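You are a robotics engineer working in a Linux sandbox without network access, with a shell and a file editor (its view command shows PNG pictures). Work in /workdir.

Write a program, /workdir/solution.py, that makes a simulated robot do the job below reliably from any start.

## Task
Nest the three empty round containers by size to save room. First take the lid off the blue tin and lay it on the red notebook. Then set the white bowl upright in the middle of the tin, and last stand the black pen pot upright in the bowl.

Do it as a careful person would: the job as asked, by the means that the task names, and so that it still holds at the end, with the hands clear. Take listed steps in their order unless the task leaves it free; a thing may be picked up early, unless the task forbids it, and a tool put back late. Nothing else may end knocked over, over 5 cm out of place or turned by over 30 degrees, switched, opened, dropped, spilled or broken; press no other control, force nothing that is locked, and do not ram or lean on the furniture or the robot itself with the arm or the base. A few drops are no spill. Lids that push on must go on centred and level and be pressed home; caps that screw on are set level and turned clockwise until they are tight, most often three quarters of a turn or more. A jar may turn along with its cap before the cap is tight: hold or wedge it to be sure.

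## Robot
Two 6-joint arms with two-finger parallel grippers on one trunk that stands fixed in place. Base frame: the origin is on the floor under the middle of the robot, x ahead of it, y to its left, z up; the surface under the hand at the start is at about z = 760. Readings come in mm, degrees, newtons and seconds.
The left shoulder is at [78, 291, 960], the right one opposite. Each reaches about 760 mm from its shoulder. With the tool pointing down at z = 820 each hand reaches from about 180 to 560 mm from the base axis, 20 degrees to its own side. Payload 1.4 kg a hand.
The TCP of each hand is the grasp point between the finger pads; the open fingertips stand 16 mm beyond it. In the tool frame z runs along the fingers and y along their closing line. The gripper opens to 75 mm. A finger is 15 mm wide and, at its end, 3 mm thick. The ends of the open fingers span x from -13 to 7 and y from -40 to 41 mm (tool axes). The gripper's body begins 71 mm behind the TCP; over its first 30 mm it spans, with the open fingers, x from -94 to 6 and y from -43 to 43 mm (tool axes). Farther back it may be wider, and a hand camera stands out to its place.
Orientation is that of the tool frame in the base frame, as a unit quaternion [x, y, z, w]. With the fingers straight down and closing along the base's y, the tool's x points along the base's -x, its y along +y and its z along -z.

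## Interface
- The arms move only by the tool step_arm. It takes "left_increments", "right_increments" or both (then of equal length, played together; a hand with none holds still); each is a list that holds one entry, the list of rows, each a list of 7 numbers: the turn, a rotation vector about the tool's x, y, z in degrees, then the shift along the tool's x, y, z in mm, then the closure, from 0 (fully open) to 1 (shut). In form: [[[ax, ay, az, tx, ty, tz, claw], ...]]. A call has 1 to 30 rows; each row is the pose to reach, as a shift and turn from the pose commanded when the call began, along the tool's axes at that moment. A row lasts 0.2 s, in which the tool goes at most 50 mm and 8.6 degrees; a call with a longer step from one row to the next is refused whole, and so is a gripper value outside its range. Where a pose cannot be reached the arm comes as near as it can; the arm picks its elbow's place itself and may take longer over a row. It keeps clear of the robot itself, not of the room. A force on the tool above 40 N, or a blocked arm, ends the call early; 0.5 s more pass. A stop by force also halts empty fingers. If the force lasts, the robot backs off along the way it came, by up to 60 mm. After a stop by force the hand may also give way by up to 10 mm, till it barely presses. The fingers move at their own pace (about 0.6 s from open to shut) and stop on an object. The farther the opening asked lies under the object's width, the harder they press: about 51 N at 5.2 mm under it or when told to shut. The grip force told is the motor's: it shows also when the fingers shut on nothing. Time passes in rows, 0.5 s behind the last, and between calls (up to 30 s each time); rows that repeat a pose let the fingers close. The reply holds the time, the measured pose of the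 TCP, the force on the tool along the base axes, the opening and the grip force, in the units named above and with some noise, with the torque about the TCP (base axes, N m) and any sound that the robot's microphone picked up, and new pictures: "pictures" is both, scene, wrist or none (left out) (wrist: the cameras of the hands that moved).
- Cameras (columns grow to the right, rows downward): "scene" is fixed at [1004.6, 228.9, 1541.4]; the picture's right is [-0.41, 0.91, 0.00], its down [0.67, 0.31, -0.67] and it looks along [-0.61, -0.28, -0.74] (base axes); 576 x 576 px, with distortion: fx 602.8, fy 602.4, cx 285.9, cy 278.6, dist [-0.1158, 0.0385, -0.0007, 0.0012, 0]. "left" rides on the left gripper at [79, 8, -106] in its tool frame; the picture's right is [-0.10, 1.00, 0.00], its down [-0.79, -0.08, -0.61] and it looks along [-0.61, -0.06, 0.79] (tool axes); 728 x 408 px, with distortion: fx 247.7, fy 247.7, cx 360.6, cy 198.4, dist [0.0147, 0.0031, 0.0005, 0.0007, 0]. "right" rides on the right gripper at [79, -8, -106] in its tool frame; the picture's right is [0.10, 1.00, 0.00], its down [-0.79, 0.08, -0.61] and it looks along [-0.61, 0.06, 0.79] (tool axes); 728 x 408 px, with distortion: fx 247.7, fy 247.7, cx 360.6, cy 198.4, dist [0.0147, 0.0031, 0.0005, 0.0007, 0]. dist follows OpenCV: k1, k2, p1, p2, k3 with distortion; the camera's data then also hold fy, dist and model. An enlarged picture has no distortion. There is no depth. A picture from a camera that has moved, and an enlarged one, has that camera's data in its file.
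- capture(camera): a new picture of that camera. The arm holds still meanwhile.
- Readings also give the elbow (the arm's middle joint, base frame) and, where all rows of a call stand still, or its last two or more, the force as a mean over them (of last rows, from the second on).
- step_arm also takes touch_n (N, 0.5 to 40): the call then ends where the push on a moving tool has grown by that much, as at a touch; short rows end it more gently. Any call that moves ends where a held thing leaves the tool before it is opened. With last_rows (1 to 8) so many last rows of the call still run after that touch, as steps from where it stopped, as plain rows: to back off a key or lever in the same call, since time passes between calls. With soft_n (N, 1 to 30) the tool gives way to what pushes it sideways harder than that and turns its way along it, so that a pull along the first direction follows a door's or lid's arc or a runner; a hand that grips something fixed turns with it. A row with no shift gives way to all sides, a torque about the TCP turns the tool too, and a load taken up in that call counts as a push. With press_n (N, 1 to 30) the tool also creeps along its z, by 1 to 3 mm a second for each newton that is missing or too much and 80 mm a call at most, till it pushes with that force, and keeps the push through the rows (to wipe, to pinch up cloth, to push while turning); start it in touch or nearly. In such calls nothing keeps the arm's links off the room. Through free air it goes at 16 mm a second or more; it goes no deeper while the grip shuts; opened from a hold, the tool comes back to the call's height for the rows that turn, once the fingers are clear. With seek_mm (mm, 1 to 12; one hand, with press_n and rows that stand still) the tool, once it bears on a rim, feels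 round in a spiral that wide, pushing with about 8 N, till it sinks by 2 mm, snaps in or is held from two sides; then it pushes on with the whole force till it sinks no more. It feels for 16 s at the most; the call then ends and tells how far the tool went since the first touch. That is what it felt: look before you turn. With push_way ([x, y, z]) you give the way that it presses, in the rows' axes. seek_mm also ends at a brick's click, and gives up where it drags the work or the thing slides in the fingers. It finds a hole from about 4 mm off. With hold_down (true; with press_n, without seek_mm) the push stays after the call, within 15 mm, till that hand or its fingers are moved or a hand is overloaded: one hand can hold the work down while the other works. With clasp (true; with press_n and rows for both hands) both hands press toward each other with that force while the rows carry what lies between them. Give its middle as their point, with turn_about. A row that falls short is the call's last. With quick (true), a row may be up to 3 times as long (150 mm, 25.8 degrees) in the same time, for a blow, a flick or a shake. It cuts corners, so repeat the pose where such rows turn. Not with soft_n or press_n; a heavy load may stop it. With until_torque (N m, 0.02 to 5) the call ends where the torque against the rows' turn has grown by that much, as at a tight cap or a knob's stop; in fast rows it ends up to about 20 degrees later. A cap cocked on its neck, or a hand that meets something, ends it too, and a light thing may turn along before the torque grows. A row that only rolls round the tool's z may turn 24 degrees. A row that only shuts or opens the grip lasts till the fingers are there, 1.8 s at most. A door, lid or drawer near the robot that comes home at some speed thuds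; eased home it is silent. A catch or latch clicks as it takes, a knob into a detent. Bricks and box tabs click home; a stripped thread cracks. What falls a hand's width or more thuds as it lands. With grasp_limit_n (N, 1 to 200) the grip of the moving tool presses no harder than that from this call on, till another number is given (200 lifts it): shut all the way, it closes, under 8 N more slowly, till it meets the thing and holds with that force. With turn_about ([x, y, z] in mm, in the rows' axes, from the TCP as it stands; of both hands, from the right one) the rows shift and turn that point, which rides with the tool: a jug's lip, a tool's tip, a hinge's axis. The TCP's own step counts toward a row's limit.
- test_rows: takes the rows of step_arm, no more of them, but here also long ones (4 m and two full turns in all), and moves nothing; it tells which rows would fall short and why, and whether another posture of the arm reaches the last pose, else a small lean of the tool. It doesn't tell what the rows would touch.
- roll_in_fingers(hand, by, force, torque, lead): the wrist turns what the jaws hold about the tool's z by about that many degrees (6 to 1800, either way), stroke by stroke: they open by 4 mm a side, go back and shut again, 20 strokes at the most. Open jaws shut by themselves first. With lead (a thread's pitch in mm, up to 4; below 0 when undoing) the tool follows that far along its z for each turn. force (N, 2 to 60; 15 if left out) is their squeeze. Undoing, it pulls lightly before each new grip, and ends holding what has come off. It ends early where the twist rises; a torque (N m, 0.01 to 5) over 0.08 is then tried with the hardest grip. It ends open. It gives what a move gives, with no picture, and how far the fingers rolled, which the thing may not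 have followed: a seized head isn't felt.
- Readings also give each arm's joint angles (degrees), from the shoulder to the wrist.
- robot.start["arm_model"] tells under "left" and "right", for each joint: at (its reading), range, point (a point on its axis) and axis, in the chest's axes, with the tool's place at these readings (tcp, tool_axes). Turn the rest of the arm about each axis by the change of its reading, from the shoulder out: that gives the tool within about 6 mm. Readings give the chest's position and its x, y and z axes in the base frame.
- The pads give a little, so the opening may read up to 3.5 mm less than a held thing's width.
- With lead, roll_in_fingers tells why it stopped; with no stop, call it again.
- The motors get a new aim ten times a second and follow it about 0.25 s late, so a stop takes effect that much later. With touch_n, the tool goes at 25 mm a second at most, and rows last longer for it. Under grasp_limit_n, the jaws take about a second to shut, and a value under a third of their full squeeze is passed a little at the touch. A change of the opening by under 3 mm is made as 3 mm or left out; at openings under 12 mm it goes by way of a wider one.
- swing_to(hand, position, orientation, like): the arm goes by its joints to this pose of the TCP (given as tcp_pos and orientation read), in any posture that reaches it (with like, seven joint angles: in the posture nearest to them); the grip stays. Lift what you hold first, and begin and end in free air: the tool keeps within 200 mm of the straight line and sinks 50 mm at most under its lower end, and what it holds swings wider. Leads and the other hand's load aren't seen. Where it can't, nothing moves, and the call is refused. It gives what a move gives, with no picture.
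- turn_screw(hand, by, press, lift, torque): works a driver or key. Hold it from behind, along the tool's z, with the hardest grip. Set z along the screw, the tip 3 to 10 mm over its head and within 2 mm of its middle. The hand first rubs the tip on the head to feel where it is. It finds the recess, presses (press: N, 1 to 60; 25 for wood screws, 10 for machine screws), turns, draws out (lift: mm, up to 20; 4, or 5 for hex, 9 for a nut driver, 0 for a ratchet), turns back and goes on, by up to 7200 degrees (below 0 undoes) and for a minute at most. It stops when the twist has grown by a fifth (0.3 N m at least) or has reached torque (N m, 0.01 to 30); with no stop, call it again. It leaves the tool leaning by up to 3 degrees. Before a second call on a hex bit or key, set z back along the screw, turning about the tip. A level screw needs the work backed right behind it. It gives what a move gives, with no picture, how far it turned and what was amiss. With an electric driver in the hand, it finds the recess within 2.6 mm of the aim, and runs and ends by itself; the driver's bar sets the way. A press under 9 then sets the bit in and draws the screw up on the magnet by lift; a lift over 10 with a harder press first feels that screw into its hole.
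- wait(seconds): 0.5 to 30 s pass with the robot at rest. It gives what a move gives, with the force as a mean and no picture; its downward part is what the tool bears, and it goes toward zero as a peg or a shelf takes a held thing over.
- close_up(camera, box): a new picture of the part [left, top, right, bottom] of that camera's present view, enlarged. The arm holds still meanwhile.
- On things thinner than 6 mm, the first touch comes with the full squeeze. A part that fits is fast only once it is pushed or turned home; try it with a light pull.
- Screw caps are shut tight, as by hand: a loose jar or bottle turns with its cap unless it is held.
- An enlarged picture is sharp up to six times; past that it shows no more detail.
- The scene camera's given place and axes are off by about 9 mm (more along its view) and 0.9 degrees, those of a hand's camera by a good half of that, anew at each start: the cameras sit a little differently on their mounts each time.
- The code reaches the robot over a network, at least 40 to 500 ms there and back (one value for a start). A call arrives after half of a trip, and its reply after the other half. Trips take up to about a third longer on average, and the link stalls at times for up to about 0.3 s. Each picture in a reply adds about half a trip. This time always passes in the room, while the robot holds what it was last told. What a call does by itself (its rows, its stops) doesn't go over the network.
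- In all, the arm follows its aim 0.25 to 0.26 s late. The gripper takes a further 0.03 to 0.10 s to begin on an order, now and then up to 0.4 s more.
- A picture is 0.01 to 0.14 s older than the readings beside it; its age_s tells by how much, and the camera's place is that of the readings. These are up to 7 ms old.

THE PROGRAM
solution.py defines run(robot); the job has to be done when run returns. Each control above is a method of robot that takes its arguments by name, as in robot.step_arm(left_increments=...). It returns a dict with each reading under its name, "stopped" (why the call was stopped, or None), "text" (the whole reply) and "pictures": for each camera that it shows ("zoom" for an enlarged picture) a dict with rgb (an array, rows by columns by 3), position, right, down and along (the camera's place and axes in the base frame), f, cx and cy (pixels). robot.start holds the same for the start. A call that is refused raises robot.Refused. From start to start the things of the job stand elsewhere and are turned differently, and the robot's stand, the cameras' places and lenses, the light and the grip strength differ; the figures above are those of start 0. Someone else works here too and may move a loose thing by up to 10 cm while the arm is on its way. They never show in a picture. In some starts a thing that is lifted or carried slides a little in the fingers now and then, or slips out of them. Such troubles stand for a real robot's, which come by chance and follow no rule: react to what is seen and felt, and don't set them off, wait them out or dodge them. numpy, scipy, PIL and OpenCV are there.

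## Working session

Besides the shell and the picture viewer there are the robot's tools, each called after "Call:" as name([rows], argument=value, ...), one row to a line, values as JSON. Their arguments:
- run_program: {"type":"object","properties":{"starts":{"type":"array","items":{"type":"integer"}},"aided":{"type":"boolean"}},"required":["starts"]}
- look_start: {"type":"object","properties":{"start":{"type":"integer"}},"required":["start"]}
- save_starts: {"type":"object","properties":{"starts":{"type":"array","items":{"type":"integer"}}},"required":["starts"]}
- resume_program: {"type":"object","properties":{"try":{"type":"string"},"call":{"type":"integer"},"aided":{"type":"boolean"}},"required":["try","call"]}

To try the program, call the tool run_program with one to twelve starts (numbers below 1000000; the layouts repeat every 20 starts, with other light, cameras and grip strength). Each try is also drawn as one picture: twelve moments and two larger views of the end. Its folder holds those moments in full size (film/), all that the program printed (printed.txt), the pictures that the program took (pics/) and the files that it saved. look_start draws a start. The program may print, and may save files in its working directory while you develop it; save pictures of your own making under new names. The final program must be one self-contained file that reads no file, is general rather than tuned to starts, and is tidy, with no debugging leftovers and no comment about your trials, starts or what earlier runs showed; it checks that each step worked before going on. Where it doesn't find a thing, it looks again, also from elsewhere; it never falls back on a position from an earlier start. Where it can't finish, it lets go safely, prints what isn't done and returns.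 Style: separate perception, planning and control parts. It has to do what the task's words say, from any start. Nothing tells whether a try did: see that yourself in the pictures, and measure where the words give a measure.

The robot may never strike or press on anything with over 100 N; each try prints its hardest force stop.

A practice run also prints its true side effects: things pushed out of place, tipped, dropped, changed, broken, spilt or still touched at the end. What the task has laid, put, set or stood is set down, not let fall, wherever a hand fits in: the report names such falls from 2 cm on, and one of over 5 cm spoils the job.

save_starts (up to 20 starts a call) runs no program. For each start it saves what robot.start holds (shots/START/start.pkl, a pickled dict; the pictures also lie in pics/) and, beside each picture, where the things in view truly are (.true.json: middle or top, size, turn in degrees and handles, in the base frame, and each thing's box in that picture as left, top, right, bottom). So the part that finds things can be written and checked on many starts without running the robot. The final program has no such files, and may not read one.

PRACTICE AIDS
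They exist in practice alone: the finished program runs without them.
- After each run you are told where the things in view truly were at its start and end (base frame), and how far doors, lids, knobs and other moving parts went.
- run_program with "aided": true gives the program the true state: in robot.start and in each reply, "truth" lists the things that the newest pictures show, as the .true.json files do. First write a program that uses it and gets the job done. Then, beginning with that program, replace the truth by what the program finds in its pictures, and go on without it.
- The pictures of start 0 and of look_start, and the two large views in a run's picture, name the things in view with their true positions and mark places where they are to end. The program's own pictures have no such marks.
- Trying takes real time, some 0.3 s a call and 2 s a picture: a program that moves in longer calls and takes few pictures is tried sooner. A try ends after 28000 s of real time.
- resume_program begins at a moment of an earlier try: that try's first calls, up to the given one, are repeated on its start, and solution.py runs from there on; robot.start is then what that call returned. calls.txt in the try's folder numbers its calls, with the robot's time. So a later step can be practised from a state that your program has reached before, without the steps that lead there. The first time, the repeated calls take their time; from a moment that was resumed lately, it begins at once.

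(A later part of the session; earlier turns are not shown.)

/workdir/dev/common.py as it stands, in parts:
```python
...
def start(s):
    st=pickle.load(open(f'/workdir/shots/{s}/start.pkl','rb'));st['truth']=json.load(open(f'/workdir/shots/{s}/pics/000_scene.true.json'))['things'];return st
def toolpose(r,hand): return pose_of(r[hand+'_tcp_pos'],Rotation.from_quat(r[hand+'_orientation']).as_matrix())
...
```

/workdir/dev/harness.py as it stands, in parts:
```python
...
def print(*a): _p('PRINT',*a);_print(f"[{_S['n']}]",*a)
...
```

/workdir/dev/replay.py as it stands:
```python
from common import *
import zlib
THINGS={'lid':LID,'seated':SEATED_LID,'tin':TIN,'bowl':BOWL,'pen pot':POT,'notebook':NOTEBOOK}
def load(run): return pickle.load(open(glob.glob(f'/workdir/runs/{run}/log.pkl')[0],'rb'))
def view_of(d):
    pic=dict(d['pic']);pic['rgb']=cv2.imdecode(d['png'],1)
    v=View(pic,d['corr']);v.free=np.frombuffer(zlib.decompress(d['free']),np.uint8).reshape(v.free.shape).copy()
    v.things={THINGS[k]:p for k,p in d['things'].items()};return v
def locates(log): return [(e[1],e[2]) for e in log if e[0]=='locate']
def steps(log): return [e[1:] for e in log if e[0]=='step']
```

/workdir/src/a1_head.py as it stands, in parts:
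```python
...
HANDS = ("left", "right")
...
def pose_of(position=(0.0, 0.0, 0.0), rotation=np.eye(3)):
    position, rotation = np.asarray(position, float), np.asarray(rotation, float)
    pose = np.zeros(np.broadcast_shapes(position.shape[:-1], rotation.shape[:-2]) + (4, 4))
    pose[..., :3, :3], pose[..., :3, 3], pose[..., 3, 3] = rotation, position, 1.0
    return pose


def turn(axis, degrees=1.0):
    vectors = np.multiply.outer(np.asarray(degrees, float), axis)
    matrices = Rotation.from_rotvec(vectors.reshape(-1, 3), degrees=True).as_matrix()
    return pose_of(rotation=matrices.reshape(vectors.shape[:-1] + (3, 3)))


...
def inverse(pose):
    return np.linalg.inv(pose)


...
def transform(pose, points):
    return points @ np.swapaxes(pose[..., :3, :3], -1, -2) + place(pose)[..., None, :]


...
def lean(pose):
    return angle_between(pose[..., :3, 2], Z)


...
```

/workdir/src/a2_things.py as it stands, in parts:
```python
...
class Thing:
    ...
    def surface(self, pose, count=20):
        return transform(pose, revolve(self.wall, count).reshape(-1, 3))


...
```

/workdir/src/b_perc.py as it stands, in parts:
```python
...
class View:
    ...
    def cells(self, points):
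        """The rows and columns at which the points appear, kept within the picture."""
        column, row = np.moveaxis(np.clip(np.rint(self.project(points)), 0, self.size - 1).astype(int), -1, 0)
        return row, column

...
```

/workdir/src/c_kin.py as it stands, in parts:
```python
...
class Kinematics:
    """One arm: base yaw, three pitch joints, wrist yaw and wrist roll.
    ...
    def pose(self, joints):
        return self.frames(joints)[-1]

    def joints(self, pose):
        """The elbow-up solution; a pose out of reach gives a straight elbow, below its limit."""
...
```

```bash
cd /workdir && cat > dev/t13.py <<'EOF'
from replay import *
import os
np.set_printoptions(precision=2)
data={}
def torques(k,q,tool_com):
    p0=transform(k.pose(q),tool_com[None])[0]
    return np.array([(transform(k.pose(q+0.01*e),tool_com[None])[0]-p0)[2]/np.radians(0.01) for e in np.eye(6)])/1000
for run in sorted(glob.glob('/workdir/runs/008*')):
    run=os.path.basename(run);s=int(run.split('start')[1]);log=load(run);st=start(s%20)
    if s in(2,5): continue
    for hand in HANDS:
        k=Kinematics(hand,st);aim=toolpose(st,hand);prev=k.joints(aim);com=None;pend=[]
        for e in log:
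            if e[0]=='step' and hand+'_increments' in e[2]:
                n,kw,rep=e[1:]
                if rep['stopped']: break
                r=np.array(kw[hand+'_increments'][0][-1]);aim=aim@pose_of(r[3:6])@turn(r[:3])
                tool=toolpose(rep,hand);q=k.joints(tool);a=k.joints(aim);mv=q-prev;prev=q
                shut=r[6]==1.0
                if not shut: com=None
                if not shut: data.setdefault('free',[]).append((s,np.zeros(6),a-q,mv))
                elif com is not None and len(kw[hand+'_increments'][0])>=5 and np.abs(mv).max()>3: data.setdefault(name,[]).append((s,torques(k,q,com),a-q,mv))
            elif e[0]=='locate' and e[2]['tag'][1]==hand and e[2]['res'][4] and shut and com is None:
                name=e[2]['name'];com=transform(inverse(tool)@e[2]['res'][0],np.array([[0,0,{'lid':14,'bowl':30,'pen pot':40}[name]]]))[0]
for name,rows in data.items():
    S,T,D,M=map(np.array,zip(*rows));print(name,len(S))
    for j in range(6):
        ok=np.abs(M[:,j])>1.0
        A=np.c_[T[ok,j],np.sign(M[ok,j])];c=np.linalg.lstsq(A,D[ok,j],rcond=None)[0]
        print('  joint',j,ok.sum(),'gain,friction',c,'rms',(D[ok,j]-A@c).std().round(2),'T range',T[:,j].min().round(2),T[:,j].max().round(2))
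    if name!='free': print('  per start j3 gain',{int(s):round(float(((D[S==s,3]-0.35*np.sign(M[S==s,3]))*T[S==s,3]).sum()/(T[S==s,3]**2).sum()),1) for s in set(S)})
    else: print('  per start friction j1',{int(s):round(float((D[(S==s)&(np.abs(M[:,1])>1),1]*np.sign(M[(S==s)&(np.abs(M[:,1])>1),1])).mean()),2) for s in set(S)})
EOF
cat > dev/t14.py <<'EOF'
from replay import *
import os
out={}
for run in sorted(glob.glob('/workdir/runs/008*')):
    run=os.path.basename(run);s=int(run.split('start')[1]);done=set()
    for n,d in locates(load(run)):
        key=d['name'],d['tag'][1]=='scene'
        if not d['res'][4] or d['res'][2]<0.7 and d['name']!='pen pot' or (key,n//60) in done or lean(d['res'][0])>20: continue
        done.add((key,n//60));v=view_of(d);th=THINGS[d['name']];pose=d['res'][0]
        patch=np.zeros_like(v.free);cv2.fillConvexPoly(patch,cv2.convexHull(np.c_[v.cells(th.surface(pose))[::-1]].astype(np.int32)),1)
        b=-v.lab[(patch&v.free)>0][:,2]
        out.setdefault(key,[]).append((s,n,*np.percentile(b,[50,75,92])))
for k,v in sorted(out.items()):
    v=np.array(v);print(k,len(v),'min',v[:,2:].min(0),'max',v[:,2:].max(0),'argmin92',v[v[:,4].argmin(),:2],'argmax75',v[v[:,3].argmax(),:2])
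EOF
cd dev && python3 t13.py; python3 t14.py; cd ..; sed -n '/^\[6[5-9] /,/^\[7[5-9] /p' runs/008_start7/trace.txt | cut -c1-200 | head -20; for s in 0 2 3 4 6 7 8 9 10 11; do grep "locate scene pen pot" runs/008_start$s/trace.txt | tail -1 | sed 's/.*lean \([0-9.]*\).* T/\1 T/'; done
```

```text
free 562
  joint 0 209 gain,friction [0.   0.21] rms 0.13 T range 0.0 0.0
  joint 1 327 gain,friction [0.   0.63] rms 0.28 T range 0.0 0.0
  joint 2 390 gain,friction [0.   0.29] rms 0.36 T range 0.0 0.0
  joint 3 368 gain,friction [0.   0.32] rms 0.29 T range 0.0 0.0
  joint 4 173 gain,friction [0.   0.23] rms 0.22 T range 0.0 0.0
  joint 5 201 gain,friction [0.   0.23] rms 0.18 T range 0.0 0.0
  per start friction j1 {0: 0.64, 3: 0.62, 4: 0.65, 6: 0.66, 7: 0.58, 8: 0.73, 9: 0.73, 10: 0.62, 11: 0.61, 12: 0.61}
lid 25
  joint 0 15 gain,friction [-3.14e+10  2.17e-01] rms 0.1 T range -0.0 0.0
  joint 1 24 gain,friction [0.26 0.46] rms 0.33 T range -0.51 -0.2
  joint 2 25 gain,friction [0.84 0.39] rms 0.2 T range -0.31 -0.19
  joint 3 24 gain,friction [3.97 0.4 ] rms 0.28 T range -0.07 0.01
  joint 4 11 gain,friction [1.27 0.21] rms 0.17 T range -0.03 0.01
  joint 5 15 gain,friction [0.66 0.22] rms 0.13 T range -0.01 0.0
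  per start j3 gain {0: 4.7, 3: -0.3, 4: 6.2, 6: -2.9, 7: 38.9, 8: 8.3, 9: 5.1, 10: 19.9, 11: 8.2, 12: -21.8}
bowl 23
  joint 0 9 gain,friction [-2.19e+10  2.31e-01] rms 0.07 T range -0.0 0.0
  joint 1 19 gain,friction [1.68 0.38] rms 0.43 T range -0.53 -0.43
  joint 2 23 gain,friction [2.44 0.28] rms 0.42 T range -0.38 -0.3
  joint 3 21 gain,friction [20.49  0.28] rms 0.33 T range -0.14 -0.07
  joint 4 9 gain,friction [17.31  0.57] rms 0.22 T range -0.09 0.1
  joint 5 8 gain,friction [15.11  0.13] rms 0.18 T range -0.02 0.05
  per start j3 gain {0: 16.1, 3: 21.2, 4: 17.1, 6: 25.2, 8: 17.8, 9: 23.8, 10: 21.1, 11: 16.2, 12: 20.3}
pen pot 69
  joint 0 23 gain,friction [-4.18e+10  2.27e-01] rms 0.11 T range -0.0 0.0
  joint 1 58 gain,friction [0.29 0.5 ] rms 0.38 T range -0.66 -0.35
  joint 2 69 gain,friction [0.11 0.03] rms 0.3 T range -0.44 -0.26
  joint 3 69 gain,friction [8.15 0.15] rms 0.37 T range -0.19 -0.02
  joint 4 22 gain,friction [7.96 0.18] rms 0.21 T range -0.03 0.04
  joint 5 20 gain,friction [9.69 0.35] rms 0.16 T range -0.04 0.03
  per start j3 gain {0: 2.6, 3: 7.4, 4: 5.3, 6: 6.6, 8: 5.8, 9: 6.7, 10: 13.3, 11: 7.1}
('bowl', False) 40 min [-3.6 -0.5  3. ] max [10.4 15.  18. ] argmin92 [  6. 127.] argmax75 [ 8. 66.]
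('bowl', True) 47 min [-13.2  -6.5  -3. ] max [11.7 18.5 25.5] argmin92 [0. 5.] argmax75 [ 8. 67.]
('lid', False) 13 min [39.9 43.1 47.9] max [76.9 79.6 82.4] argmin92 [ 0. 22.] argmax75 [11. 19.]
('lid', True) 46 min [ 6.4 10.6 44.6] max [69.9 84.7 91.8] argmin92 [5. 5.] argmax75 [ 9. 21.]
('pen pot', False) 30 min [-1.1  2.3  4.5] max [ 7.5  9.3 12. ] argmin92 [  7. 123.] argmax75 [11. 95.]
('pen pot', True) 48 min [-13.2  -5.6   0.7] max [ 6.1 10.9 17.4] argmin92 [6. 8.] argmax75 [  9. 125.]
('seated', False) 11 min [45.9 48.1 49.8] max [79.  81.9 85.2] argmin92 [12. 11.] argmax75 [11. 10.]
('seated', True) 12 min [ 6.4 10.6 47.1] max [71.1 77.6 80.6] argmin92 [5. 3.] argmax75 [9. 4.]
('tin', False) 9 min [ 4.7 11.  15.8] max [15.1 26.4 58.9] argmin92 [ 6. 79.] argmax75 [ 4. 91.]
('tin', True) 46 min [-6.6  3.3 24.8] max [22.7 66.  90.9] argmin92 [ 0. 50.] argmax75 [10. 45.]
[65 114s]   locate right bowl OK [678.4 -31.  776.3] lean 3.8 d [-6.  -2.5 -5.4] dt 2.8 seen 0.87 sup 0.79 sc 1.62 0.1s T [678. -18. 809.] foot 768.0 tilt 4
[66 114s]   locate scene bowl OK [676.4 -30.4 774.8] lean 3.6 d [-1.1  0.1 -1.5] dt 0.8 seen 0.90 sup 1.00 sc 2.67 0.2s T [678. -18. 809.] foot 768.0 tilt 4
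[66 114s]   learn right err [-0.8 -0.1  0.5 -0.1  0.2  0.7 -5.1 -2.9  0.3]
[66 114s] set_down tin
[67 118s] STOPPED step_arm stopped in row 7 (right hand): the held thing left the tool; the commanded pose is now the measured one | ght_elbow: [243.9, -226.0, 1154.1] right joints allow a turn about 
[68 119s] PRINT Setback: the right arm stopped: stopped in row 7 (right hand): the held thing left the tool; the commanded pose is now the measured one.
[68 119s] PRINT Setback: the bowl is no longer in the hand.
[69 121s]   set_fingers (35.0,) width 35.0
[71 130s] look_around
[72 130s]   locate scene lid OK [ 322.  -326.8  774.6] lean 0.6 d [0.  0.  0.1] dt 0.0 seen 1.00 sup 0.98 sc 1.99 0.3s T [ 327. -321.  790.] foot 773.0 tilt 0
[73 130s]   locate scene tin OK [ 473.1 -117.5  758.4] lean 1.0 d [-1.  -0.6 -1.7] dt 1.0 seen 0.79 sup 0.82 sc 1.80 0.4s T [ 476. -109.  785.] foot 760.0 tilt 0
[74 130s]   locate scene bowl FAIL [674.  -26.3 840.1] lean 9.6 d [ 23.9  14.  -11.6] dt 3.5 seen 1.00 sup 0.08 sc 0.06 0.2s T [651. -29. 794.] foot 760.0 tilt 0
[76 130s]   locate scene bowl OK [650.1 -38.5 760.1] lean 0.6 d [-0.   0.1 -0.3] dt 0.1 seen 1.00 sup 1.00 sc 2.67 0.2s T [651. -29. 794.] foot 760.0 tilt 0
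0.8 T [478. -40. 830.] foot 781.0 tilt 1
1.0 T [ 443. -159.  830.] foot 780.0 tilt 1
0.7 T [ 405. -111.  830.] foot 780.0 tilt 1
0.5 T [476. -37. 830.] foot 781.0 tilt 0
1.6 T [476. -36. 830.] foot 780.0 tilt 1
0.4 T [ 476. -109.  830.] foot 780.0 tilt 1
0.3 T [440. -75. 830.] foot 781.0 tilt 0
0.1 T [ 513. -190.  830.] foot 781.0 tilt 0
1.0 T [ 405. -110.  830.] foot 780.0 tilt 1
1.3 T [438. -74. 830.] foot 780.0 tilt 1
```

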